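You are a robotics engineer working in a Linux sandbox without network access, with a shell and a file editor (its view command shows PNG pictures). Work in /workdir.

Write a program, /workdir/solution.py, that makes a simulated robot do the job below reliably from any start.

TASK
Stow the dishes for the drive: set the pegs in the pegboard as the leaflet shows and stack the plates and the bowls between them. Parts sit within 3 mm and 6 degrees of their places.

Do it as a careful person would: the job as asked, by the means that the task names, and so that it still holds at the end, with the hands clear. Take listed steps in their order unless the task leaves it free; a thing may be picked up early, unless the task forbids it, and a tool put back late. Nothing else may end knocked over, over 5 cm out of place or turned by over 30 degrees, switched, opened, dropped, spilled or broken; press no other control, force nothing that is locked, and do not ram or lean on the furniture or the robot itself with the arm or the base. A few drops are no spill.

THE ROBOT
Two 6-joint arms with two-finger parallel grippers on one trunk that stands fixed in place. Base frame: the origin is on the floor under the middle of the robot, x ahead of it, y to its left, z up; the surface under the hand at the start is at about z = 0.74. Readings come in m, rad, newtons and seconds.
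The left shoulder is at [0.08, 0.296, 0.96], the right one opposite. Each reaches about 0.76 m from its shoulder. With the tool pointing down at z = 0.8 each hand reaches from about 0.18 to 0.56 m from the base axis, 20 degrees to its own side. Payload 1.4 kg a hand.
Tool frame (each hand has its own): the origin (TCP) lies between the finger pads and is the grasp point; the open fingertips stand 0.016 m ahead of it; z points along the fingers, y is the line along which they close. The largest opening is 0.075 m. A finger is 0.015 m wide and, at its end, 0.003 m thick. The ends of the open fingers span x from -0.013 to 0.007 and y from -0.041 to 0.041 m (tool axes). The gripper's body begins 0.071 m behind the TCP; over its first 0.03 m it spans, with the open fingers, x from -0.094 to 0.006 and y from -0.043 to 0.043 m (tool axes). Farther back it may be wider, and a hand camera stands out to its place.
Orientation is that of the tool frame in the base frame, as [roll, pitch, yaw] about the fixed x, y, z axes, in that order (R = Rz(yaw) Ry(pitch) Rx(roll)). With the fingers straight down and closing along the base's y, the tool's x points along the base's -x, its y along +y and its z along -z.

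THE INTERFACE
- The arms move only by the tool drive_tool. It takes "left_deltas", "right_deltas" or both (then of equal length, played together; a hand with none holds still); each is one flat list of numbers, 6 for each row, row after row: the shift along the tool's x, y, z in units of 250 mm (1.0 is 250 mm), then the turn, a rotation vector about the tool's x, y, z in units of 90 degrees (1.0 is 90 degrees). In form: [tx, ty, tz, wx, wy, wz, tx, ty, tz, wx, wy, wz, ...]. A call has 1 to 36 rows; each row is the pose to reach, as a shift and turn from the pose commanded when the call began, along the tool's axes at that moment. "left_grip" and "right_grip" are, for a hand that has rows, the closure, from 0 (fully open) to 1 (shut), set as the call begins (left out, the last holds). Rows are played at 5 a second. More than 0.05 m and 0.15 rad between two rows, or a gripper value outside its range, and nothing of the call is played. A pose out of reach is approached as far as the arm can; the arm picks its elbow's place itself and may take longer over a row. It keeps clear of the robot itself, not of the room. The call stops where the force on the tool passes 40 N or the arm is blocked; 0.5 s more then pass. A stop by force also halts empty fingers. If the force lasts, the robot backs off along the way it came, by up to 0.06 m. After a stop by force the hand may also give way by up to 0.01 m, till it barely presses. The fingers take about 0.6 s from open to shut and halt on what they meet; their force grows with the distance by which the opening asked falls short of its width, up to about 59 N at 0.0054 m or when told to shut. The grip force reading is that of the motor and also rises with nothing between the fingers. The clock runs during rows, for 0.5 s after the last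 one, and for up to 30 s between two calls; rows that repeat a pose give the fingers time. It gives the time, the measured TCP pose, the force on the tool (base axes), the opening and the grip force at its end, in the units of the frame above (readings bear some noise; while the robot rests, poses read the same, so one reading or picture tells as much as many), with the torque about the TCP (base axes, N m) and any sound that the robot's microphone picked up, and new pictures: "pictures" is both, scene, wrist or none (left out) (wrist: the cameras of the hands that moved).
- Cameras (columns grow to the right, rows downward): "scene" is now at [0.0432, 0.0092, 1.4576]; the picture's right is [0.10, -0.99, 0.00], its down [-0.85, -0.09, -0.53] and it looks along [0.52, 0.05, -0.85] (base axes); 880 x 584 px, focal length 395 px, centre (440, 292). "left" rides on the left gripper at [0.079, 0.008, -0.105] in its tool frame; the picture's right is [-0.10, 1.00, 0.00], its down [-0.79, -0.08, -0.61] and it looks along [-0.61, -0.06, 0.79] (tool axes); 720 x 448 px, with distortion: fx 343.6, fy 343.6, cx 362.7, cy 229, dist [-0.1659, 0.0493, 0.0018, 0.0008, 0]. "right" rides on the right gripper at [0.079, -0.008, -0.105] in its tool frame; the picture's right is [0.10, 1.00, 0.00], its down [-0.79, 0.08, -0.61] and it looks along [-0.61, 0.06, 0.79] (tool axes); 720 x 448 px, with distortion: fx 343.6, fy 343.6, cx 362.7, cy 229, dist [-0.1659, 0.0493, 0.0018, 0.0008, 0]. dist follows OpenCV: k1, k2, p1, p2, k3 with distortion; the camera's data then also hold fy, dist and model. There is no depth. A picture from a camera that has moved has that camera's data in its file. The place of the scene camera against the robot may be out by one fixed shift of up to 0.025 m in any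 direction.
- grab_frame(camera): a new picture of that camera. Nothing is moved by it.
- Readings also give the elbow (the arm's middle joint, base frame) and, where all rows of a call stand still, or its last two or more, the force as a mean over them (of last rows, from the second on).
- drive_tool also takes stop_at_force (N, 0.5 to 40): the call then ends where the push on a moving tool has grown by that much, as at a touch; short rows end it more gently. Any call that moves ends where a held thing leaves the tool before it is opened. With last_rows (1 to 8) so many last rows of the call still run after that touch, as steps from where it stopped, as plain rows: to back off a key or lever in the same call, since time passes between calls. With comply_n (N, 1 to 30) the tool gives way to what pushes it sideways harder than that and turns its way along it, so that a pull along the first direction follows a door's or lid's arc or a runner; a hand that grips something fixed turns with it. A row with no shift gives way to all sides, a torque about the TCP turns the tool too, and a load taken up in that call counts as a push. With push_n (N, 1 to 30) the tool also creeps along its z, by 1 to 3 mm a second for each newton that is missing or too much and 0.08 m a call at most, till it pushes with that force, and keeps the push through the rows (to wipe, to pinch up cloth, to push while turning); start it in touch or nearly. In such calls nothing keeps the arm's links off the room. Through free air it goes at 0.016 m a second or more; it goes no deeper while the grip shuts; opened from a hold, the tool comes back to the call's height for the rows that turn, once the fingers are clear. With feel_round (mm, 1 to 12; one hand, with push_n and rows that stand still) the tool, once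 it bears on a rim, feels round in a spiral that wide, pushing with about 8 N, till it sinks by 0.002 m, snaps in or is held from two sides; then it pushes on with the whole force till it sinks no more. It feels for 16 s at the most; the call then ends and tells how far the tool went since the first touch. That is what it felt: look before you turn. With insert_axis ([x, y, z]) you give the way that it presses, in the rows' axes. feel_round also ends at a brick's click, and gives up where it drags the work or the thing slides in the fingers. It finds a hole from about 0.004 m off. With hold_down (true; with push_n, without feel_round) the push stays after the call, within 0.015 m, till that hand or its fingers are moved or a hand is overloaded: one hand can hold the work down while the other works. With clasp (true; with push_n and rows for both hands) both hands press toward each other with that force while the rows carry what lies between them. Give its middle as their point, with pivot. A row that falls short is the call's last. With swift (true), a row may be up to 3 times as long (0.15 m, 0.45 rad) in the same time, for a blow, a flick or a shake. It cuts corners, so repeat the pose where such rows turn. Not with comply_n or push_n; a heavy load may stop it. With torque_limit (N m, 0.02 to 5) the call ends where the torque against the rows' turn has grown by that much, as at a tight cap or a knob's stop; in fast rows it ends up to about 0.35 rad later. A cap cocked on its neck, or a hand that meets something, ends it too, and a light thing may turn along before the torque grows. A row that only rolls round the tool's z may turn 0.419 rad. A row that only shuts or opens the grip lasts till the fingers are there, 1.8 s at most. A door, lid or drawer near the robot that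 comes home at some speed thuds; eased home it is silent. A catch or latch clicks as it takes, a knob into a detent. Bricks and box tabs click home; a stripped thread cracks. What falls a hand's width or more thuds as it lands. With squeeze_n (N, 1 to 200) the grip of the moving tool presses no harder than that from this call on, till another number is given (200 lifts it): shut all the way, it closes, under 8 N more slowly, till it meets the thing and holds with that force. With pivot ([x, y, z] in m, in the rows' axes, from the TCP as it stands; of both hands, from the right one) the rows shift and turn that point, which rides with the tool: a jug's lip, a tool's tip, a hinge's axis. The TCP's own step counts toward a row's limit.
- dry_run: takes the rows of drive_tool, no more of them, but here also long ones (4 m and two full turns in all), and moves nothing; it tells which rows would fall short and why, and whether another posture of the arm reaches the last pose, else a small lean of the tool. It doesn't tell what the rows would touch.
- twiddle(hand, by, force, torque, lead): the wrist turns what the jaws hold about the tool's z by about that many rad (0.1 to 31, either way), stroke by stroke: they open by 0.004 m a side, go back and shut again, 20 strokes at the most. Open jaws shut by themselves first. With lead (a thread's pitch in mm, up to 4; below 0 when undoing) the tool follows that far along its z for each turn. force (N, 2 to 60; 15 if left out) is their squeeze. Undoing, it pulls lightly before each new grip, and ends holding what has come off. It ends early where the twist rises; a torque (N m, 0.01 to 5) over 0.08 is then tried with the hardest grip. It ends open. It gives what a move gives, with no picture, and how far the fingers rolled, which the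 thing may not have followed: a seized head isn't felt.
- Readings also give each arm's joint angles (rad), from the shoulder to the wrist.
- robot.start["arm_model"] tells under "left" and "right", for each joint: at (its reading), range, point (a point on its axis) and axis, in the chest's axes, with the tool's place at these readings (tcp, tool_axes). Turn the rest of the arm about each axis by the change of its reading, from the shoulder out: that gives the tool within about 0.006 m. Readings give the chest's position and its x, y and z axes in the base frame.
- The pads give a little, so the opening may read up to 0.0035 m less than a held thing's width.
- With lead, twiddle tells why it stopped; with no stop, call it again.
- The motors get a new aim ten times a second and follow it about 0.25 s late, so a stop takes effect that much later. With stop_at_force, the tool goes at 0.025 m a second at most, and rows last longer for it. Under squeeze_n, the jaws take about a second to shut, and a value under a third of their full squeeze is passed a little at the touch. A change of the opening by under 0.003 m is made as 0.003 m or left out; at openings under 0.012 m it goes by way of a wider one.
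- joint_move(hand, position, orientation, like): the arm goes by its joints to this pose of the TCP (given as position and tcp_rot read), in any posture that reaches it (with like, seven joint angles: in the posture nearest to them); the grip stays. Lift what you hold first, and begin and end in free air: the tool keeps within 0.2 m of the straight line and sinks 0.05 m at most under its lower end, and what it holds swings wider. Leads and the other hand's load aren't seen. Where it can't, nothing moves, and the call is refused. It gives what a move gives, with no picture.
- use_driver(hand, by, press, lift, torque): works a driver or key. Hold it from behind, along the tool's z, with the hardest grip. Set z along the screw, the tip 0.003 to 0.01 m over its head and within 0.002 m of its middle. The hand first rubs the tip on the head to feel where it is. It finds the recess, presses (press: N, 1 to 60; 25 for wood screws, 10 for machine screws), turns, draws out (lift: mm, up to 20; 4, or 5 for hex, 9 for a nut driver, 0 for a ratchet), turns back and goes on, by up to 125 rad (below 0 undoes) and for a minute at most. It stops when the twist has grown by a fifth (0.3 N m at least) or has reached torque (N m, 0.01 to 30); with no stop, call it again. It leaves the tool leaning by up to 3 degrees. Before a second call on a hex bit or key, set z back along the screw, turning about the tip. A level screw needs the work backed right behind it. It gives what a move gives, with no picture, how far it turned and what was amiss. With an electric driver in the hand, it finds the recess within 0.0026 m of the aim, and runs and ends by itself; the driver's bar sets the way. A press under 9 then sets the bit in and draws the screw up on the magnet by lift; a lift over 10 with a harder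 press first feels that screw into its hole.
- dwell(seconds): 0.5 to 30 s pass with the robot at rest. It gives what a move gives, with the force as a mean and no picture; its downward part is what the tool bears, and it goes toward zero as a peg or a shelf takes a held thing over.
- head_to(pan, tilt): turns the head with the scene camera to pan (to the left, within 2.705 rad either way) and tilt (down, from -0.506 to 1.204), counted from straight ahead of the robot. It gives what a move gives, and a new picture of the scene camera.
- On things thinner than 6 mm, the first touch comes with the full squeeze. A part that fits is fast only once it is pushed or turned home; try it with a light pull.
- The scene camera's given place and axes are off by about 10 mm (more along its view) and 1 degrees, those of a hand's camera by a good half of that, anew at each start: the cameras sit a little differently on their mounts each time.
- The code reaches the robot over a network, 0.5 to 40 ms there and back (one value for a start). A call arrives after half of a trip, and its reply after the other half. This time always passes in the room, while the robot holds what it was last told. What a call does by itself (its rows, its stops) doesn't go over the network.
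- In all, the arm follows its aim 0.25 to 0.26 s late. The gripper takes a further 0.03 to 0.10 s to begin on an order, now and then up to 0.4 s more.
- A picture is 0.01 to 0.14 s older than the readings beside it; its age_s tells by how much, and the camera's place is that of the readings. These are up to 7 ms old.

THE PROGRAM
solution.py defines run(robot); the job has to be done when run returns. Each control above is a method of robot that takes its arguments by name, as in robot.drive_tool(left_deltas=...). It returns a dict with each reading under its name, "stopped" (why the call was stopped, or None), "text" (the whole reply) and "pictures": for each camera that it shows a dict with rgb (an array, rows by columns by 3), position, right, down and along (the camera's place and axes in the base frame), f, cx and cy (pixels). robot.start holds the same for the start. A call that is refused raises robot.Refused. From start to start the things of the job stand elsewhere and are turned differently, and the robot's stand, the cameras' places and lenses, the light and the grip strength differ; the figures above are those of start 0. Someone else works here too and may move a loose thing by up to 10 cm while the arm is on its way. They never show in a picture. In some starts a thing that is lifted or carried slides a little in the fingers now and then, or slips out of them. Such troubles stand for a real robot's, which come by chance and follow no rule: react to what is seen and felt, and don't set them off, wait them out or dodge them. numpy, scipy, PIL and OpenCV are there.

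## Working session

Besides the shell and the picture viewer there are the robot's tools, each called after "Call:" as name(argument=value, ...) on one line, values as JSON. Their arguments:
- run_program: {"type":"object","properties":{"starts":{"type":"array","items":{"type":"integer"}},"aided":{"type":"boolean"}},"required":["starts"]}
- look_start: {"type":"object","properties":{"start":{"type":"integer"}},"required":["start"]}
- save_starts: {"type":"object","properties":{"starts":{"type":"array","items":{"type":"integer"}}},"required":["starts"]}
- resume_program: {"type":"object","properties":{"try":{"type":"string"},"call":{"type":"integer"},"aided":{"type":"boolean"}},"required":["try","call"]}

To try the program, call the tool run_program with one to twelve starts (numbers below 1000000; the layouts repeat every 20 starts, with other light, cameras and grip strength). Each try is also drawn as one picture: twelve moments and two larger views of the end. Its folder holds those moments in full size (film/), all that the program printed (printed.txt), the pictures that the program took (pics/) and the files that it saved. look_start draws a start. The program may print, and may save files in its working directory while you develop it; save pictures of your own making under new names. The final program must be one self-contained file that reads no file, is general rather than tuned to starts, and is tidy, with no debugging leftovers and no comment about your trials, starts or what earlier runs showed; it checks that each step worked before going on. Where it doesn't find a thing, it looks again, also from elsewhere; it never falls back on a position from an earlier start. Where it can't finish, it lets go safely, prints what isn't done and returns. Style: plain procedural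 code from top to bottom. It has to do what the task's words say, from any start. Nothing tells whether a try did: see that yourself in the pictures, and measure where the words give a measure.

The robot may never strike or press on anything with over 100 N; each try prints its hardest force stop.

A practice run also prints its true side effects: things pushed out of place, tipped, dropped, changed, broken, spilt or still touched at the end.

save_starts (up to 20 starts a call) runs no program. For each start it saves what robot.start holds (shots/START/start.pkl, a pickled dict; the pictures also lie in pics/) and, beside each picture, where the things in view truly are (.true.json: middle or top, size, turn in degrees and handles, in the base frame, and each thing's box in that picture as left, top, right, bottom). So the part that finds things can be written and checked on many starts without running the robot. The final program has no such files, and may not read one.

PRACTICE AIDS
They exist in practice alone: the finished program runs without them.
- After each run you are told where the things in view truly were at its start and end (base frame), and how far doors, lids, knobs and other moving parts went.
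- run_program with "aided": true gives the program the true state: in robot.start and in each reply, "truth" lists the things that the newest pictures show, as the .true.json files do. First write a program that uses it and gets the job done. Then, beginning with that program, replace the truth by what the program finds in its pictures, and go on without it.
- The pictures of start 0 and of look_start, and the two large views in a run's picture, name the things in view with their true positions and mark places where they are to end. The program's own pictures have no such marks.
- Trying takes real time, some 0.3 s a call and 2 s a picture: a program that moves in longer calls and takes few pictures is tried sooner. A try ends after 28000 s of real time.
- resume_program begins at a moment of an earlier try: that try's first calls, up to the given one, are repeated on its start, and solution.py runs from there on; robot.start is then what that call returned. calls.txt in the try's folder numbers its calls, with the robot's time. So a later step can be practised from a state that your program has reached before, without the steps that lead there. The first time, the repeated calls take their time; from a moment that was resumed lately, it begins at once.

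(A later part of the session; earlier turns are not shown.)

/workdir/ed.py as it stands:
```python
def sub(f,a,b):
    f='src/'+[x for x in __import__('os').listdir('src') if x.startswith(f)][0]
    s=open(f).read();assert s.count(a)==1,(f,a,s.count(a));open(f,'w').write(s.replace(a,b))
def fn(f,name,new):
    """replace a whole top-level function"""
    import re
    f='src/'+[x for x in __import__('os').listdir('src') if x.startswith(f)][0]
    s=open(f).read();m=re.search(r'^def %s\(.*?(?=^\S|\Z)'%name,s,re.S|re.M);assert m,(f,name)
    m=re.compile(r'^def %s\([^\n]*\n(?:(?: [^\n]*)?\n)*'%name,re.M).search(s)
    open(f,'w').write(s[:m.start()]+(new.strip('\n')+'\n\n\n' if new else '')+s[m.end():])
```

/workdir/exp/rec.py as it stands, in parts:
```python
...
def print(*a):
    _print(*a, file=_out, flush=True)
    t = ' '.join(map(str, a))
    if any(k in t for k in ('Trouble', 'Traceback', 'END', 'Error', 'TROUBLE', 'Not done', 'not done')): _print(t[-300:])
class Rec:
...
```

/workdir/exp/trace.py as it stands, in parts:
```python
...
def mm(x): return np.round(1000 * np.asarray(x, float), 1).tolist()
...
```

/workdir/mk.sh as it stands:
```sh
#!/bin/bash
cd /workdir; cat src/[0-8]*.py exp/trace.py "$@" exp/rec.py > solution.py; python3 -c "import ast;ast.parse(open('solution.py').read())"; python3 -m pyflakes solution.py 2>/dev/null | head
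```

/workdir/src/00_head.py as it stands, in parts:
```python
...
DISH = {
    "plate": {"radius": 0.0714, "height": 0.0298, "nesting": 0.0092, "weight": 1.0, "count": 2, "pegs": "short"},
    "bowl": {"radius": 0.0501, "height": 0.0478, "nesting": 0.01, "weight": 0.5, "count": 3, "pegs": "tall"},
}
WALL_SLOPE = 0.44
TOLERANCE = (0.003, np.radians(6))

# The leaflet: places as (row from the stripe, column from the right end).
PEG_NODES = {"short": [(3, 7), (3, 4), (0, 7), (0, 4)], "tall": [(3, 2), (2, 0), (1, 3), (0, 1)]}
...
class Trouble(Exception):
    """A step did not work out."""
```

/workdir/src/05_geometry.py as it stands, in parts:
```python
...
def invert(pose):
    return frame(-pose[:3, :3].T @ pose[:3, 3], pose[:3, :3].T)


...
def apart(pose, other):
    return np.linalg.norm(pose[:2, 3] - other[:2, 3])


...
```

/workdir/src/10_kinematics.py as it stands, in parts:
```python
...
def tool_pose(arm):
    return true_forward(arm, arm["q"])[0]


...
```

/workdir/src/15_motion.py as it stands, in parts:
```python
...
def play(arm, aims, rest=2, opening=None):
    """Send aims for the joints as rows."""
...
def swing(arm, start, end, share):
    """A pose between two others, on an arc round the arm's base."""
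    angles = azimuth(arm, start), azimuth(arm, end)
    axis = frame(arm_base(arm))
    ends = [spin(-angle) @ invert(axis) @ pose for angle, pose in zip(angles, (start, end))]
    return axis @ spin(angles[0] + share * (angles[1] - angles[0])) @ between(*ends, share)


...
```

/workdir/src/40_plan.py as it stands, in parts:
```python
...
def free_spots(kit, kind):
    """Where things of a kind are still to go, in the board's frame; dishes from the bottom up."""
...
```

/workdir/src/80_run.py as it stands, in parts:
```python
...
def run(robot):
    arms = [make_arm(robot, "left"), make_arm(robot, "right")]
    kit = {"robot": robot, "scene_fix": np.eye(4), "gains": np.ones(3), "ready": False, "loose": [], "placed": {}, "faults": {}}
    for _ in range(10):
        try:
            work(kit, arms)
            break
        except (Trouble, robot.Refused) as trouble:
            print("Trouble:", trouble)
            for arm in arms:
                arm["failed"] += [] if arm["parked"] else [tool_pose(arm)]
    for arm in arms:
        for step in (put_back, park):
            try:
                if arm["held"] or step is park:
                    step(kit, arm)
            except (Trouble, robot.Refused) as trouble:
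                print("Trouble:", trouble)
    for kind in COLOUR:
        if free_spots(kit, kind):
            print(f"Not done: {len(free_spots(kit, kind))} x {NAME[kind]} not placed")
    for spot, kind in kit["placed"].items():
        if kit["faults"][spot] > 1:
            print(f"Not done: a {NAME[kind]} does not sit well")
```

```bash
cd /workdir && cat > tmp/x.py <<'E'
from ed import *
sub('80','for _ in range(10):','for _ in range(TRIES):')
sub('00','''TOLERANCE = (0.003, np.radians(6))
''','''TOLERANCE = (0.003, np.radians(6))
TRIES = 12
''')
E
PYTHONPATH=.:$PYTHONPATH python3 tmp/x.py; cat > exp/drop.py <<'E'

TRIES = 22
_travel, DROPS, RNG = travel, [], np.random.default_rng()
def travel(kit, arm, goal, opening=None):
    global move
    h = arm['held']; key = h and (h['kind'], len(free_spots(kit, h['kind'])))
    if not (h and h['kind'] in DISH and DROPS.count(key) < 1 and apart(tool_pose(arm), goal) > .1):
        return _travel(kit, arm, goal, opening)
    DROPS.append(key); real = move; share = RNG.uniform(.35, 1)
    def cut(arm, *legs, **o):
        real(arm, legs[0], (swing(arm, legs[0][0], legs[1][0], share), .03), rest=0)
        print(REC.n, 'DROP', key, round(share, 2), mm((invert(kit['board']) @ tool_pose(arm) @ h['hold'])[:3, 3]))
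        arm['held'] = None; play(arm, [arm['aim']], rest=3, opening=.012); raise Trouble('-')
    move = cut
    try: _travel(kit, arm, goal, opening)
    finally: move = real
E
sed -i "s/if any(k in t for k in ('Trouble',/if t != 'Trouble: -' and any(k in t for k in ('Trouble',/" exp/rec.py; ./mk.sh exp/drop.py
```

```text
(no output)
```

Call:
run_program(starts=[0,1,2,3,4,6,7,9,13,14], aided=true)

```text
start 0: the program ran to its end; ended at 838 s after 617 calls; force stops 0; side effects: none; picture: runs/026_start0/film.png
truly, at the start (base frame, m): dish pegboard middle [0.53, 0.131, 0.747], turned -89.0 degrees; short peg middle [0.362, 0.232, 0.771], turned -88.0 degrees; short peg middle [0.365, 0.153, 0.771], turned -88.0 degrees; short peg middle [0.366, 0.113, 0.771], turned -88.0 degrees; short peg middle [0.371, -0.007, 0.771], turned -88.0 degrees; tall peg middle [0.363, 0.192, 0.786], turned -88.0 degrees; tall peg middle [0.368, 0.073, 0.786], turned -88.0 degrees; tall peg middle [0.37, 0.033, 0.786], turned -88.0 degrees; tall peg middle [0.373, -0.047, 0.786], turned -88.0 degrees; camping plate middle [0.411, 0.399, 0.755], turned -100.0 degrees; camping plate middle [0.584, 0.402, 0.755], turned -91.0 degrees; camping bowl middle [0.385, -0.168, 0.764], turned -89.0 degrees; camping bowl middle [0.542, -0.254, 0.764], turned -100.0 degrees; camping bowl middle [0.589, -0.129, 0.764], turned -94.0 degrees; door side cookie middle [0.44, -0.465, 0.801], turned -90.0 degrees; window side cookie middle [0.515, -0.465, 0.801], turned 90.0 degrees
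truly, at the end (base frame, m): dish pegboard middle [0.531, 0.131, 0.747], turned -89.0 degrees; short peg middle [0.468, 0.27, 0.769], turned -79.0 degrees; short peg middle [0.47, 0.15, 0.769], turned -60.0 degrees; short peg middle [0.59, 0.152, 0.769], turned -60.0 degrees; short peg middle [0.587, 0.272, 0.769], turned -32.0 degrees; tall peg middle [0.512, 0.111, 0.784], turned -78.0 degrees; tall peg middle [0.592, 0.073, 0.784], turned -78.0 degrees; tall peg middle [0.554, -0.008, 0.784], turned -78.0 degrees; tall peg middle [0.473, 0.03, 0.784], turned -78.0 degrees; camping plate middle [0.53, 0.21, 0.769], turned -174.0 degrees; camping plate middle [0.529, 0.211, 0.778], turned -137.0 degrees; camping bowl middle [0.533, 0.051, 0.778], turned -94.0 degrees; camping bowl middle [0.533, 0.051, 0.788], turned -58.0 degrees; camping bowl middle [0.533, 0.05, 0.798], turned 171.0 degrees; door side cookie middle [0.44, -0.465, 0.801], turned -90.0 degrees; window side cookie middle [0.515, -0.465, 0.801], turned 90.0 degrees
Trouble: no bowl was found within reach
END t=838 real=1473

start 1: the program ran to its end; ended at 1036 s after 683 calls; force stops 0; side effects: none; picture: runs/026_start1/film.png
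truly, at the start (base frame, m): dish pegboard middle [0.552, -0.03, 0.747], turned -91.0 degrees; short peg middle [0.386, 0.086, 0.771], turned -98.0 degrees; short peg middle [0.375, 0.007, 0.771], turned -98.0 degrees; short peg middle [0.37, -0.033, 0.771], turned -98.0 degrees; short peg middle [0.354, -0.152, 0.771], turned -98.0 degrees; tall peg middle [0.381, 0.046, 0.786], turned -98.0 degrees; tall peg middle [0.365, -0.073, 0.786], turned -98.0 degrees; tall peg middle [0.36, -0.112, 0.786], turned -98.0 degrees; tall peg middle [0.349, -0.192, 0.786], turned -98.0 degrees; camping plate middle [0.404, 0.231, 0.755], turned -89.0 degrees; camping plate middle [0.596, 0.268, 0.755], turned -78.0 degrees; camping bowl middle [0.376, -0.312, 0.764], turned -87.0 degrees; camping bowl middle [0.578, -0.414, 0.764], turned -80.0 degrees; camping bowl middle [0.519, -0.28, 0.764], turned -93.0 degrees; peg holder middle [0.367, -0.053, 0.748], turned -98.0 degrees
truly, at the end (base frame, m): dish pegboard middle [0.552, -0.03, 0.747], turned -91.0 degrees; short peg middle [0.613, -0.011, 0.769], turned -90.0 degrees; short peg middle [0.494, 0.111, 0.769], turned -73.0 degrees; short peg middle [0.614, 0.11, 0.769], turned -64.0 degrees; short peg middle [0.493, -0.01, 0.769], turned -53.0 degrees; tall peg middle [0.571, -0.17, 0.784], turned -125.0 degrees; tall peg middle [0.532, -0.049, 0.784], turned -107.0 degrees; tall peg middle [0.612, -0.091, 0.784], turned -107.0 degrees; tall peg middle [0.492, -0.129, 0.784], turned -98.0 degrees; camping plate middle [0.553, 0.05, 0.769], turned -16.0 degrees; camping plate middle [0.552, 0.051, 0.778], turned -105.0 degrees; camping bowl middle [0.55, -0.111, 0.788], turned -104.0 degrees; camping bowl middle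 [0.551, -0.11, 0.778], turned -42.0 degrees; camping bowl middle [0.632, -0.226, 0.776], turned 55.0 degrees; door side cookie middle [0.44, -0.615, 0.801], turned -90.0 degrees
Trouble: no plate was found within reach
Trouble: no bowl was found within reach
Trouble: the bowl is not where it was
Trouble: the bowl is not where it was
Trouble: no bowl was found within reach
Trouble: no bowl was found within reach
Trouble: a pose is out of the right arm's reach
Trouble: a pose is out of the right arm's reach
Trouble: the bowl is not where it was
Trouble: no bowl was found within reach
Trouble: the bowl is not where it was
Trouble: the bowl is not where it was
Trouble: no bowl was found within reach
Trouble: no bowl was found within reach
Trouble: no bowl was found within reach
Trouble: no bowl was found within reach
Trouble: no bowl was found within reach
Trouble: no bowl was found within reach
Not done: 1 x bowl not placed
END t=1036 real=1766

start 2: the program ran to its end; ended at 801 s after 586 calls; force stops 0; side effects: none; picture: runs/026_start2/film.png
truly, at the start (base frame, m): dish pegboard middle [0.501, 0.124, 0.747], turned -93.0 degrees; short peg middle [0.359, 0.263, 0.771], turned -91.0 degrees; short peg middle [0.358, 0.183, 0.771], turned -91.0 degrees; short peg middle [0.357, 0.143, 0.771], turned -91.0 degrees; short peg middle [0.354, 0.023, 0.771], turned -91.0 degrees; tall peg middle [0.358, 0.223, 0.786], turned -91.0 degrees; tall peg middle [0.356, 0.103, 0.786], turned -91.0 degrees; tall peg middle [0.355, 0.063, 0.786], turned -91.0 degrees; tall peg middle [0.353, -0.017, 0.786], turned -91.0 degrees; camping plate middle [0.347, 0.437, 0.755], turned -82.0 degrees; camping plate middle [0.547, 0.438, 0.755],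 turned 20.0 degrees; camping bowl middle [0.342, -0.127, 0.764], turned -89.0 degrees; camping bowl middle [0.418, -0.272, 0.764], turned -80.0 degrees; camping bowl middle [0.487, -0.114, 0.764], turned -90.0 degrees; door side cookie middle [0.39, -0.465, 0.801], turned -90.0 degrees; window side cookie middle [0.465, -0.465, 0.801], turned 90.0 degrees
truly, at the end (base frame, m): dish pegboard middle [0.501, 0.124, 0.747], turned -93.0 degrees; short peg middle [0.45, 0.268, 0.769], turned -139.0 degrees; short peg middle [0.442, 0.148, 0.769], turned -67.0 degrees; short peg middle [0.569, 0.26, 0.769], turned -41.0 degrees; short peg middle [0.562, 0.141, 0.769], turned -59.0 degrees; tall peg middle [0.435, 0.029, 0.784], turned -118.0 degrees; tall peg middle [0.513, -0.017, 0.784], turned -67.0 degrees; tall peg middle [0.48, 0.106, 0.784], turned -49.0 degrees; tall peg middle [0.558, 0.061, 0.784], turned -66.0 degrees; camping plate middle [0.506, 0.205, 0.778], turned -152.0 degrees; camping plate middle [0.507, 0.204, 0.769], turned -47.0 degrees; camping bowl middle [0.496, 0.045, 0.778], turned -93.0 degrees; camping bowl middle [0.496, 0.045, 0.798], turned -57.0 degrees; camping bowl middle [0.496, 0.045, 0.788], turned -58.0 degrees; door side cookie middle [0.39, -0.465, 0.801], turned -90.0 degrees; window side cookie middle [0.465, -0.465, 0.801], turned 90.0 degrees
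END t=801 real=1394

start 3: the program ran to its end; ended at 1167 s after 746 calls; force stops 0; side effects: none; picture: runs/026_start3/film.png
truly, at the start (base frame, m): dish pegboard middle [0.547, -0.046, 0.747], turned -88.0 degrees; short peg middle [0.386, 0.088, 0.771], turned -95.0 degrees; short peg middle [0.379, 0.008, 0.771], turned -95.0 degrees; short peg middle [0.376, -0.032, 0.771], turned -95.0 degrees; short peg middle [0.367, -0.151, 0.771], turned -95.0 degrees; tall peg middle [0.383, 0.048, 0.786], turned -95.0 degrees; tall peg middle [0.373, -0.072, 0.786], turned -95.0 degrees; tall peg middle [0.37, -0.112, 0.786], turned -95.0 degrees; tall peg middle [0.364, -0.191, 0.786], turned -95.0 degrees; camping plate middle [0.399, 0.246, 0.755], turned -92.0 degrees; camping plate middle [0.677, 0.231, 0.755], turned 72.0 degrees; camping bowl middle [0.379, -0.308, 0.764], turned -96.0 degrees; camping bowl middle [0.517, -0.42, 0.764], turned -75.0 degrees; camping bowl middle [0.576, -0.286, 0.764], turned -86.0 degrees; peg holder middle [0.375, -0.052, 0.748], turned -95.0 degrees; door side cookie middle [0.44, -0.615, 0.801], turned -90.0 degrees
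truly, at the end (base frame, m): dish pegboard middle [0.547, -0.046, 0.747], turned -88.0 degrees; short peg middle [0.607, -0.025, 0.769], turned -94.0 degrees; short peg middle [0.481, 0.094, 0.772], turned -62.0 degrees; short peg middle [0.603, 0.096, 0.769], turned -61.0 degrees; short peg middle [0.487, -0.028, 0.769], turned -39.0 degrees; tall peg middle [0.491, -0.148, 0.784], turned -120.0 degrees; tall peg middle [0.528, -0.067, 0.784], turned -102.0 degrees; tall peg middle [0.609, -0.104, 0.784], turned -102.0 degrees; tall peg middle [0.572, -0.186, 0.784], turned -100.0 degrees; camping plate middle [0.544, 0.033, 0.769], turned -103.0 degrees; camping plate middle [0.545, 0.034, 0.778], turned 77.0 degrees; camping bowl middle [0.55, -0.127, 0.788], turned -25.0 degrees; camping bowl middle [0.55, -0.126, 0.778], turned -36.0 degrees; camping bowl middle [0.529, -0.336, 0.764], turned 45.0 degrees; door side cookie middle [0.44, -0.615, 0.801], turned -90.0 degrees; window side cookie middle [0.515, -0.615, 0.801], turned 90.0 degrees
Trouble: no bowl was found within reach
Trouble: no bowl was found within reach
Trouble: no bowl was found within reach
Trouble: no bowl was found within reach
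Trouble: no bowl was found within reach
Trouble: no bowl was found within reach
Trouble: no bowl was found within reach
Trouble: no bowl was found within reach
Trouble: no bowl was found within reach
Trouble: no bowl was found within reach
Trouble: no bowl was found within reach
Trouble: no bowl was found within reach
Trouble: no bowl was found within reach
Trouble: no bowl was found within reach
Trouble: no bowl was found within reach
Trouble: no bowl was found within reach
Trouble: no bowl was found within reach
Trouble: no bowl was found within reach
Not done: 1 x bowl not placed
END t=1167 real=1895

start 4: the program ran to its end; ended at 863 s after 624 calls; force stops 0; side effects: none; picture: runs/026_start4/film.png
truly, at the start (base frame, m): dish pegboard middle [0.578, 0.104, 0.747], turned -91.0 degrees; short peg middle [0.387, 0.233, 0.771], turned -92.0 degrees; short peg middle [0.384, 0.153, 0.771], turned -92.0 degrees; short peg middle [0.382, 0.113, 0.771], turned -92.0 degrees; short peg middle [0.378, -0.007, 0.771], turned -92.0 degrees; tall peg middle [0.385, 0.193, 0.786], turned -92.0 degrees; tall peg middle [0.381, 0.073, 0.786], turned -92.0 degrees; tall peg middle [0.38, 0.033, 0.786], turned -92.0 degrees; tall peg middle [0.377, -0.047, 0.786], turned -92.0 degrees; camping plate middle [0.423, 0.377, 0.755], turned -96.0 degrees; camping plate middle [0.615, 0.408, 0.755], turned -68.0 degrees; camping bowl middle [0.383, -0.145, 0.764], turned -103.0 degrees; camping bowl middle [0.519, -0.262, 0.764], turned 87.0 degrees; camping bowl middle [0.56, -0.136, 0.764], turned -93.0 degrees; peg holder middle [0.382, 0.093, 0.748], turned -92.0 degrees; door side cookie middle [0.44, -0.465, 0.801], turned -90.0 degrees
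truly, at the end (base frame, m): dish pegboard middle [0.578, 0.104, 0.747], turned -91.0 degrees; short peg middle [0.638, 0.123, 0.769], turned -94.0 degrees; short peg middle [0.521, 0.245, 0.769], turned -65.0 degrees; short peg middle [0.641, 0.242, 0.769], turned -85.0 degrees; short peg middle [0.518, 0.126, 0.769], turned -111.0 degrees; tall peg middle [0.557, 0.085, 0.784], turned -84.0 degrees; tall peg middle [0.636, 0.043, 0.784], turned -75.0 degrees; tall peg middle [0.594, -0.036, 0.784], turned -110.0 degrees; tall peg middle [0.515, 0.006, 0.784], turned -84.0 degrees; camping plate middle [0.581, 0.184, 0.769], turned -131.0 degrees; camping plate middle [0.58, 0.184, 0.778], turned -90.0 degrees; camping bowl middle [0.576, 0.024, 0.778], turned -78.0 degrees; camping bowl middle [0.576, 0.024, 0.798], turned 124.0 degrees; camping bowl middle [0.576, 0.024, 0.788], turned 122.0 degrees; door side cookie middle [0.44, -0.465, 0.801], turned -90.0 degrees; window side cookie middle [0.515, -0.465, 0.801], turned 90.0 degrees
END t=863 real=1416

start 6: the program ran to its end; ended at 2069 s after 1410 calls; force stops 0; side effects: db plate1 is still touched; picture: runs/026_start6/film.png
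truly, at the start (base frame, m): dish pegboard middle [0.582, 0.03, 0.747], turned -94.0 degrees; short peg middle [0.42, 0.175, 0.771], turned -90.0 degrees; short peg middle [0.42, 0.095, 0.771], turned -90.0 degrees; short peg middle [0.42, 0.055, 0.771], turned -90.0 degrees; short peg middle [0.421, -0.065, 0.771], turned -90.0 degrees; tall peg middle [0.42, 0.135, 0.786], turned -90.0 degrees; tall peg middle [0.42, 0.015, 0.786], turned -90.0 degrees; tall peg middle [0.421, -0.025, 0.786], turned -90.0 degrees; tall peg middle [0.421, -0.105, 0.786], turned -90.0 degrees; camping plate middle [0.433, 0.342, 0.755], turned -86.0 degrees; camping plate middle [0.63, 0.306, 0.755], turned -84.0 degrees; camping bowl middle [0.384, -0.275, 0.764], turned -84.0 degrees; camping bowl middle [0.595, -0.354, 0.764], turned -101.0 degrees; camping bowl middle [0.555, -0.226, 0.764], turned -83.0 degrees; door side cookie middle [0.44, -0.565, 0.801], turned -90.0 degrees; window side cookie middle [0.515, -0.565, 0.801], turned 90.0 degrees
truly, at the end (base frame, m): dish pegboard middle [0.582, 0.029, 0.747], turned -94.0 degrees; short peg middle [0.643, 0.045, 0.769], turned -94.0 degrees; short peg middle [0.53, 0.174, 0.77], turned -49.0 degrees; short peg middle [0.651, 0.165, 0.769], turned -85.0 degrees; short peg middle [0.456, 0.078, 0.75], turned 178.0 degrees; tall peg middle [0.56, 0.01, 0.784], turned -108.0 degrees; tall peg middle [0.515, -0.067, 0.784], turned -102.0 degrees; tall peg middle [0.638, -0.035, 0.784], turned -101.0 degrees; tall peg middle [0.592, -0.112, 0.784], turned -93.0 degrees; camping plate middle [0.544, 0.095, 0.769], turned -56.0 degrees; camping plate middle [0.193, 0.344, 0.937], turned -97.0 degrees; camping bowl middle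 [0.384, -0.275, 0.764], turned -84.0 degrees; camping bowl middle [0.595, -0.354, 0.764], turned -101.0 degrees; camping bowl middle [0.555, -0.226, 0.764], turned -83.0 degrees; door side cookie middle [0.44, -0.565, 0.801], turned -90.0 degrees; window side cookie middle [0.515, -0.565, 0.801], turned 90.0 degrees
Trouble: the left arm was held up (out of reach)
Trouble: the left arm was held up (out of reach)
Trouble: the plate could not be lined up
Trouble: the plate could not be lined up
Trouble: the plate could not be lined up
Trouble: the plate could not be lined up
Trouble: the left arm was held up (out of reach)
Trouble: the plate could not be lined up
Trouble: the plate could not be lined up
Trouble: the plate could not be lined up
Trouble: the plate could not be lined up
Trouble: the plate could not be lined up
Trouble: the plate is not seen in the hand
Trouble: the plate is not seen in the hand
Trouble: the plate is not seen in the hand
Trouble: the plate could not be lined up
Trouble: the plate is not seen in the hand
Trouble: the plate could not be lined up
Trouble: the plate could not be lined up
Trouble: the plate could not be lined up
Trouble: the plate could not be lined up
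Trouble: a pose is out of the left arm's reach
Not done: 1 x plate not placed
Not done: 3 x bowl not placed
END t=2069 real=4243

start 7: the program ran to its end; ended at 765 s after 555 calls; force stops 0; side effects: none; picture: runs/026_start7/film.png
truly, at the start (base frame, m): dish pegboard middle [0.521, 0.137, 0.747], turned -91.0 degrees; short peg middle [0.35, 0.256, 0.771], turned -86.0 degrees; short peg middle [0.355, 0.176, 0.771], turned -86.0 degrees; short peg middle [0.358, 0.136, 0.771], turned -86.0 degrees; short peg middle [0.367, 0.017, 0.771], turned -86.0 degrees; tall peg middle [0.353, 0.216, 0.786], turned -86.0 degrees; tall peg middle [0.361, 0.097, 0.786], turned -86.0 degrees; tall peg middle [0.364, 0.057, 0.786], turned -86.0 degrees; tall peg middle [0.37, -0.023, 0.786], turned -86.0 degrees; camping plate middle [0.379, 0.413, 0.755], turned -87.0 degrees; camping plate middle [0.63, 0.4, 0.755], turned -87.0 degrees; camping bowl middle [0.331, -0.157, 0.764], turned -90.0 degrees; camping bowl middle [0.505, -0.283, 0.764], turned -95.0 degrees; camping bowl middle [0.495, -0.133, 0.764], turned -90.0 degrees; door side cookie middle [0.39, -0.465, 0.801], turned -90.0 degrees; window side cookie middle [0.465, -0.465, 0.801], turned 90.0 degrees
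truly, at the end (base frame, m): dish pegboard middle [0.521, 0.137, 0.747], turned -91.0 degrees; short peg middle [0.461, 0.158, 0.769], turned -105.0 degrees; short peg middle [0.463, 0.278, 0.769], turned -39.0 degrees; short peg middle [0.584, 0.275, 0.769], turned -46.0 degrees; short peg middle [0.581, 0.155, 0.769], turned -106.0 degrees; tall peg middle [0.458, 0.038, 0.784], turned -105.0 degrees; tall peg middle [0.579, 0.076, 0.784], turned -78.0 degrees; tall peg middle [0.5, 0.117, 0.784], turned -60.0 degrees; tall peg middle [0.537, -0.004, 0.784], turned -61.0 degrees; camping plate middle [0.523, 0.217, 0.769], turned -142.0 degrees; camping plate middle [0.523, 0.217, 0.778], turned -136.0 degrees; camping bowl middle [0.519, 0.056, 0.788], turned -178.0 degrees; camping bowl middle [0.519, 0.056, 0.798], turned -60.0 degrees; camping bowl middle [0.519, 0.057, 0.778], turned -95.0 degrees; door side cookie middle [0.39, -0.465, 0.801], turned -90.0 degrees; window side cookie middle [0.465, -0.465, 0.801], turned 90.0 degrees
END t=765 real=1337

start 9: the program ran to its end; ended at 1061 s after 635 calls; force stops 0; side effects: none; picture: runs/026_start9/film.png
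truly, at the start (base frame, m): dish pegboard middle [0.518, -0.025, 0.747], turned -91.0 degrees; short peg middle [0.327, 0.125, 0.771], turned -85.0 degrees; short peg middle [0.334, 0.045, 0.771], turned -85.0 degrees; short peg middle [0.337, 0.005, 0.771], turned -85.0 degrees; short peg middle [0.347, -0.114, 0.771], turned -85.0 degrees; tall peg middle [0.33, 0.085, 0.786], turned -85.0 degrees; tall peg middle [0.34, -0.035, 0.786], turned -85.0 degrees; tall peg middle [0.343, -0.075, 0.786], turned -85.0 degrees; tall peg middle [0.35, -0.154, 0.786], turned -85.0 degrees; camping plate middle [0.351, 0.278, 0.755], turned -91.0 degrees; camping plate middle [0.552, 0.272, 0.755], turned -113.0 degrees; camping bowl middle [0.404, -0.267, 0.764], turned -80.0 degrees; camping bowl middle [0.44, -0.422, 0.764], turned -120.0 degrees; camping bowl middle [0.543, -0.267, 0.764], turned -90.0 degrees; peg holder middle [0.339, -0.015, 0.748], turned -85.0 degrees
truly, at the end (base frame, m): dish pegboard middle [0.518, -0.025, 0.747], turned -91.0 degrees; short peg middle [0.582, 0.113, 0.769], turned -64.0 degrees; short peg middle [0.461, 0.116, 0.769], turned -76.0 degrees; short peg middle [0.578, -0.006, 0.769], turned -69.0 degrees; short peg middle [0.459, -0.004, 0.769], turned -51.0 degrees; tall peg middle [0.498, -0.045, 0.784], turned -115.0 degrees; tall peg middle [0.456, -0.124, 0.784], turned -105.0 degrees; tall peg middle [0.577, -0.086, 0.784], turned -96.0 degrees; tall peg middle [0.535, -0.165, 0.784], turned -100.0 degrees; camping plate middle [0.522, 0.055, 0.778], turned -154.0 degrees; camping plate middle [0.521, 0.054, 0.769], turned -157.0 degrees; camping bowl middle [0.516, -0.106, 0.778], turned -91.0 degrees; camping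 bowl middle [0.469, -0.266, 0.776], turned -156.0 degrees; camping bowl middle [0.516, -0.104, 0.788], turned -77.0 degrees; door side cookie middle [0.39, -0.615, 0.801], turned -90.0 degrees; window side cookie middle [0.465, -0.615, 0.801], turned 90.0 degrees
Trouble: the bowl is not where it was
Trouble: the bowl is not where it was
Trouble: the bowl is not where it was
Trouble: the bowl was missed
Trouble: the bowl was missed
Trouble: the bowl was missed
Trouble: the bowl was missed
Trouble: the bowl was missed
Trouble: the bowl was missed
Trouble: the bowl was missed
Trouble: the bowl was missed
Trouble: the bowl was missed
Trouble: the bowl was missed
Trouble: the bowl was missed
Trouble: the bowl was missed
Trouble: the bowl was missed
Trouble: the bowl was missed
Trouble: the bowl was missed
Not done: 1 x bowl not placed
END t=1061 real=1522

start 13: the program ran to its end; ended at 1684 s after 978 calls; force stops 0; side effects: none; picture: runs/026_start13/film.png
truly, at the start (base frame, m): dish pegboard middle [0.468, 0.076, 0.747], turned -91.0 degrees; short peg middle [0.333, 0.192, 0.771], turned -90.0 degrees; short peg middle [0.333, 0.112, 0.771], turned -90.0 degrees; short peg middle [0.333, 0.072, 0.771], turned -90.0 degrees; short peg middle [0.333, -0.048, 0.771], turned -90.0 degrees; tall peg middle [0.333, 0.152, 0.786], turned -90.0 degrees; tall peg middle [0.333, 0.032, 0.786], turned -90.0 degrees; tall peg middle [0.333, -0.008, 0.786], turned -90.0 degrees; tall peg middle [0.333, -0.088, 0.786], turned -90.0 degrees; camping plate middle [0.318, 0.371, 0.755], turned -98.0 degrees; camping plate middle [0.506, 0.366, 0.755], turned -98.0 degrees; camping bowl middle [0.338, -0.183, 0.764], turned -83.0 degrees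; camping bowl middle [0.39, -0.332, 0.764], turned 34.0 degrees; camping bowl middle [0.556, -0.209, 0.764], turned -75.0 degrees; peg holder middle [0.333, 0.052, 0.748], turned -90.0 degrees
truly, at the end (base frame, m): dish pegboard middle [0.468, 0.075, 0.747], turned -91.0 degrees; short peg middle [0.531, 0.214, 0.769], turned -54.0 degrees; short peg middle [0.408, 0.097, 0.769], turned -74.0 degrees; short peg middle [0.528, 0.094, 0.769], turned -74.0 degrees; short peg middle [0.411, 0.216, 0.769], turned -55.0 degrees; tall peg middle [0.445, 0.059, 0.786], turned -118.0 degrees; tall peg middle [0.406, -0.023, 0.784], turned -97.0 degrees; tall peg middle [0.485, -0.065, 0.784], turned -82.0 degrees; camping plate middle [0.47, 0.155, 0.778], turned 162.0 degrees; camping plate middle [0.469, 0.155, 0.769], turned -130.0 degrees; camping bowl middle [0.584, 0.012, 0.773], turned -90.0 degrees; camping bowl middle [0.466, -0.005, 0.778], turned 59.0 degrees; camping bowl middle [0.434, -0.119, 0.776], turned 102.0 degrees; door side cookie middle [0.34, -0.515, 0.801], turned -90.0 degrees; window side cookie middle [0.415, -0.515, 0.801], turned 90.0 degrees; large cookie holder middle [0.415, -0.515, 0.751], turned -90.0 degrees
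Trouble: the plate is not where it was
Trouble: the bowl was missed
Trouble: the bowl is not seen in the hand
Trouble: the bowl was missed
Trouble: the bowl was missed
Trouble: the bowl was missed
Trouble: a pose is out of the left arm's reach
Trouble: the bowl is not where it was
Trouble: the bowl is not where it was
Trouble: the bowl is not where it was
Trouble: the bowl is not where it was
Trouble: the bowl is not where it was
Trouble: the bowl was missed
Trouble: the bowl is not where it was
Trouble: the bowl was missed
Trouble: the bowl was missed
Trouble: a pose is out of the left arm's reach
Trouble: the bowl was missed
Not done: 2 x bowl not placed
END t=1684 real=2859

start 14: the program ran to its end; ended at 964 s after 696 calls; force stops 0; side effects: none; picture: runs/026_start14/film.png
truly, at the start (base frame, m): dish pegboard middle [0.568, 0.118, 0.747], turned -91.0 degrees; short peg middle [0.358, 0.25, 0.771], turned -83.0 degrees; short peg middle [0.368, 0.171, 0.771], turned -83.0 degrees; short peg middle [0.373, 0.131, 0.771], turned -83.0 degrees; short peg middle [0.387, 0.012, 0.771], turned -83.0 degrees; tall peg middle [0.363, 0.21, 0.786], turned -83.0 degrees; tall peg middle [0.377, 0.091, 0.786], turned -83.0 degrees; tall peg middle [0.382, 0.051, 0.786], turned -83.0 degrees; tall peg middle [0.392, -0.028, 0.786], turned -83.0 degrees; camping plate middle [0.422, 0.456, 0.755], turned -105.0 degrees; camping plate middle [0.6, 0.395, 0.755], turned -90.0 degrees; camping bowl middle [0.393, -0.126, 0.764], turned -84.0 degrees; camping bowl middle [0.46, -0.272, 0.764], turned 144.0 degrees; camping bowl middle [0.648, -0.14, 0.764], turned -118.0 degrees; peg holder middle [0.375, 0.111, 0.748], turned -83.0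 degrees
truly, at the end (base frame, m): dish pegboard middle [0.569, 0.117, 0.747], turned -91.0 degrees; short peg middle [0.629, 0.135, 0.769], turned -67.0 degrees; short peg middle [0.512, 0.258, 0.769], turned -47.0 degrees; short peg middle [0.632, 0.256, 0.769], turned -46.0 degrees; short peg middle [0.509, 0.139, 0.769], turned -58.0 degrees; tall peg middle [0.499, 0.013, 0.789], turned -98.0 degrees; tall peg middle [0.627, 0.056, 0.784], turned -65.0 degrees; tall peg middle [0.548, 0.098, 0.784], turned -71.0 degrees; tall peg middle [0.585, -0.023, 0.784], turned -66.0 degrees; camping plate middle [0.571, 0.197, 0.778], turned -171.0 degrees; camping plate middle [0.572, 0.197, 0.769], turned -120.0 degrees; camping bowl middle [0.553, 0.036, 0.778], turned -104.0 degrees; camping bowl middle [0.46, -0.272, 0.764], turned 144.0 degrees; camping bowl middle [0.552, 0.036, 0.788], turned -100.0 degrees; door side cookie middle [0.44, -0.465, 0.801], turned -90.0 degrees; window side cookie middle [0.515, -0.465, 0.801], turned 90.0 degrees
Trouble: the right arm was held up (out of reach)
Trouble: the right arm was held up (out of reach)
Trouble: the bowl could not be lined up
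Trouble: the bowl could not be lined up
Trouble: the bowl could not be lined up
Trouble: a pose is out of the right arm's reach
Trouble: a pose is out of the right arm's reach
Trouble: a pose is out of the right arm's reach
Trouble: a pose is out of the right arm's reach
Trouble: a pose is out of the right arm's reach
Trouble: a pose is out of the right arm's reach
Trouble: a pose is out of the right arm's reach
Trouble: a pose is out of the right arm's reach
Trouble: a pose is out of the right arm's reach
Trouble: a pose is out of the right arm's reach
Trouble: a pose is out of the right arm's reach
Trouble: a pose is out of the right arm's reach
Trouble: a pose is out of the right arm's reach
Trouble: a pose is out of the right arm's reach
Not done: 2 x bowl not placed
END t=964 real=1841
```

```bash
cd /workdir && ls && wc -l src/*.py && cat mk.sh && ls -d tries/* 2>/dev/null | tail -20
```

```text
a1.py
a10.py
a11.py
a12.py
a2.py
a3.py
a4.py
a5.py
a6.py
a7.py
a8.py
a9.py
b1.py
b2.py
b3.py
b4.py
b5.py
b6.py
b7.py
body.py
body2.py
body3.py
calls.py
checks.py
checkshow.py
clear.py
cmp.py
dev.py
dishes.sh
drift.py
e1.py
ed.py
emb.py
ev.py
exp
f1.py
f2.py
fall1.py
fitshow.py
h1.py
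h2.py
heldstat.py
holdtruth.py
holes.py
jumps.py
kin.py
kin2.py
kin3.py
kin4.py
lay.py
leaf.py
lenient.py
mk.sh
mkviews.py
mont.py
old
oor.py
pecks.py
pegwatch.py
pics
rel.py
rel2.py
rel3.py
rel4.py
res.py
res2.py
runs
s1.py
shots
show.py
slides.py
slides2.py
slides3.py
slips.py
solution.py
src
start0
surveytest.py
surveytest2.py
tmp
tr.sh
tr2.py
viserr.py
visshow.py
z1.py
   64 src/00_head.py
   87 src/05_geometry.py
   96 src/10_kinematics.py
  148 src/15_motion.py
   74 src/20_cameras.py
  114 src/25_board.py
  177 src/30_shapes.py
  174 src/40_plan.py
   28 src/50_travel.py
   62 src/55_survey.py
   72 src/60_calibration.py
  241 src/70_steps.py
   62 src/75_pull.py
   70 src/80_run.py
 1469 total
#!/bin/bash
cd /workdir; cat src/[0-8]*.py exp/trace.py "$@" exp/rec.py > solution.py; python3 -c "import ast;ast.parse(open('solution.py').read())"; python3 -m pyflakes solution.py 2>/dev/null | head
```

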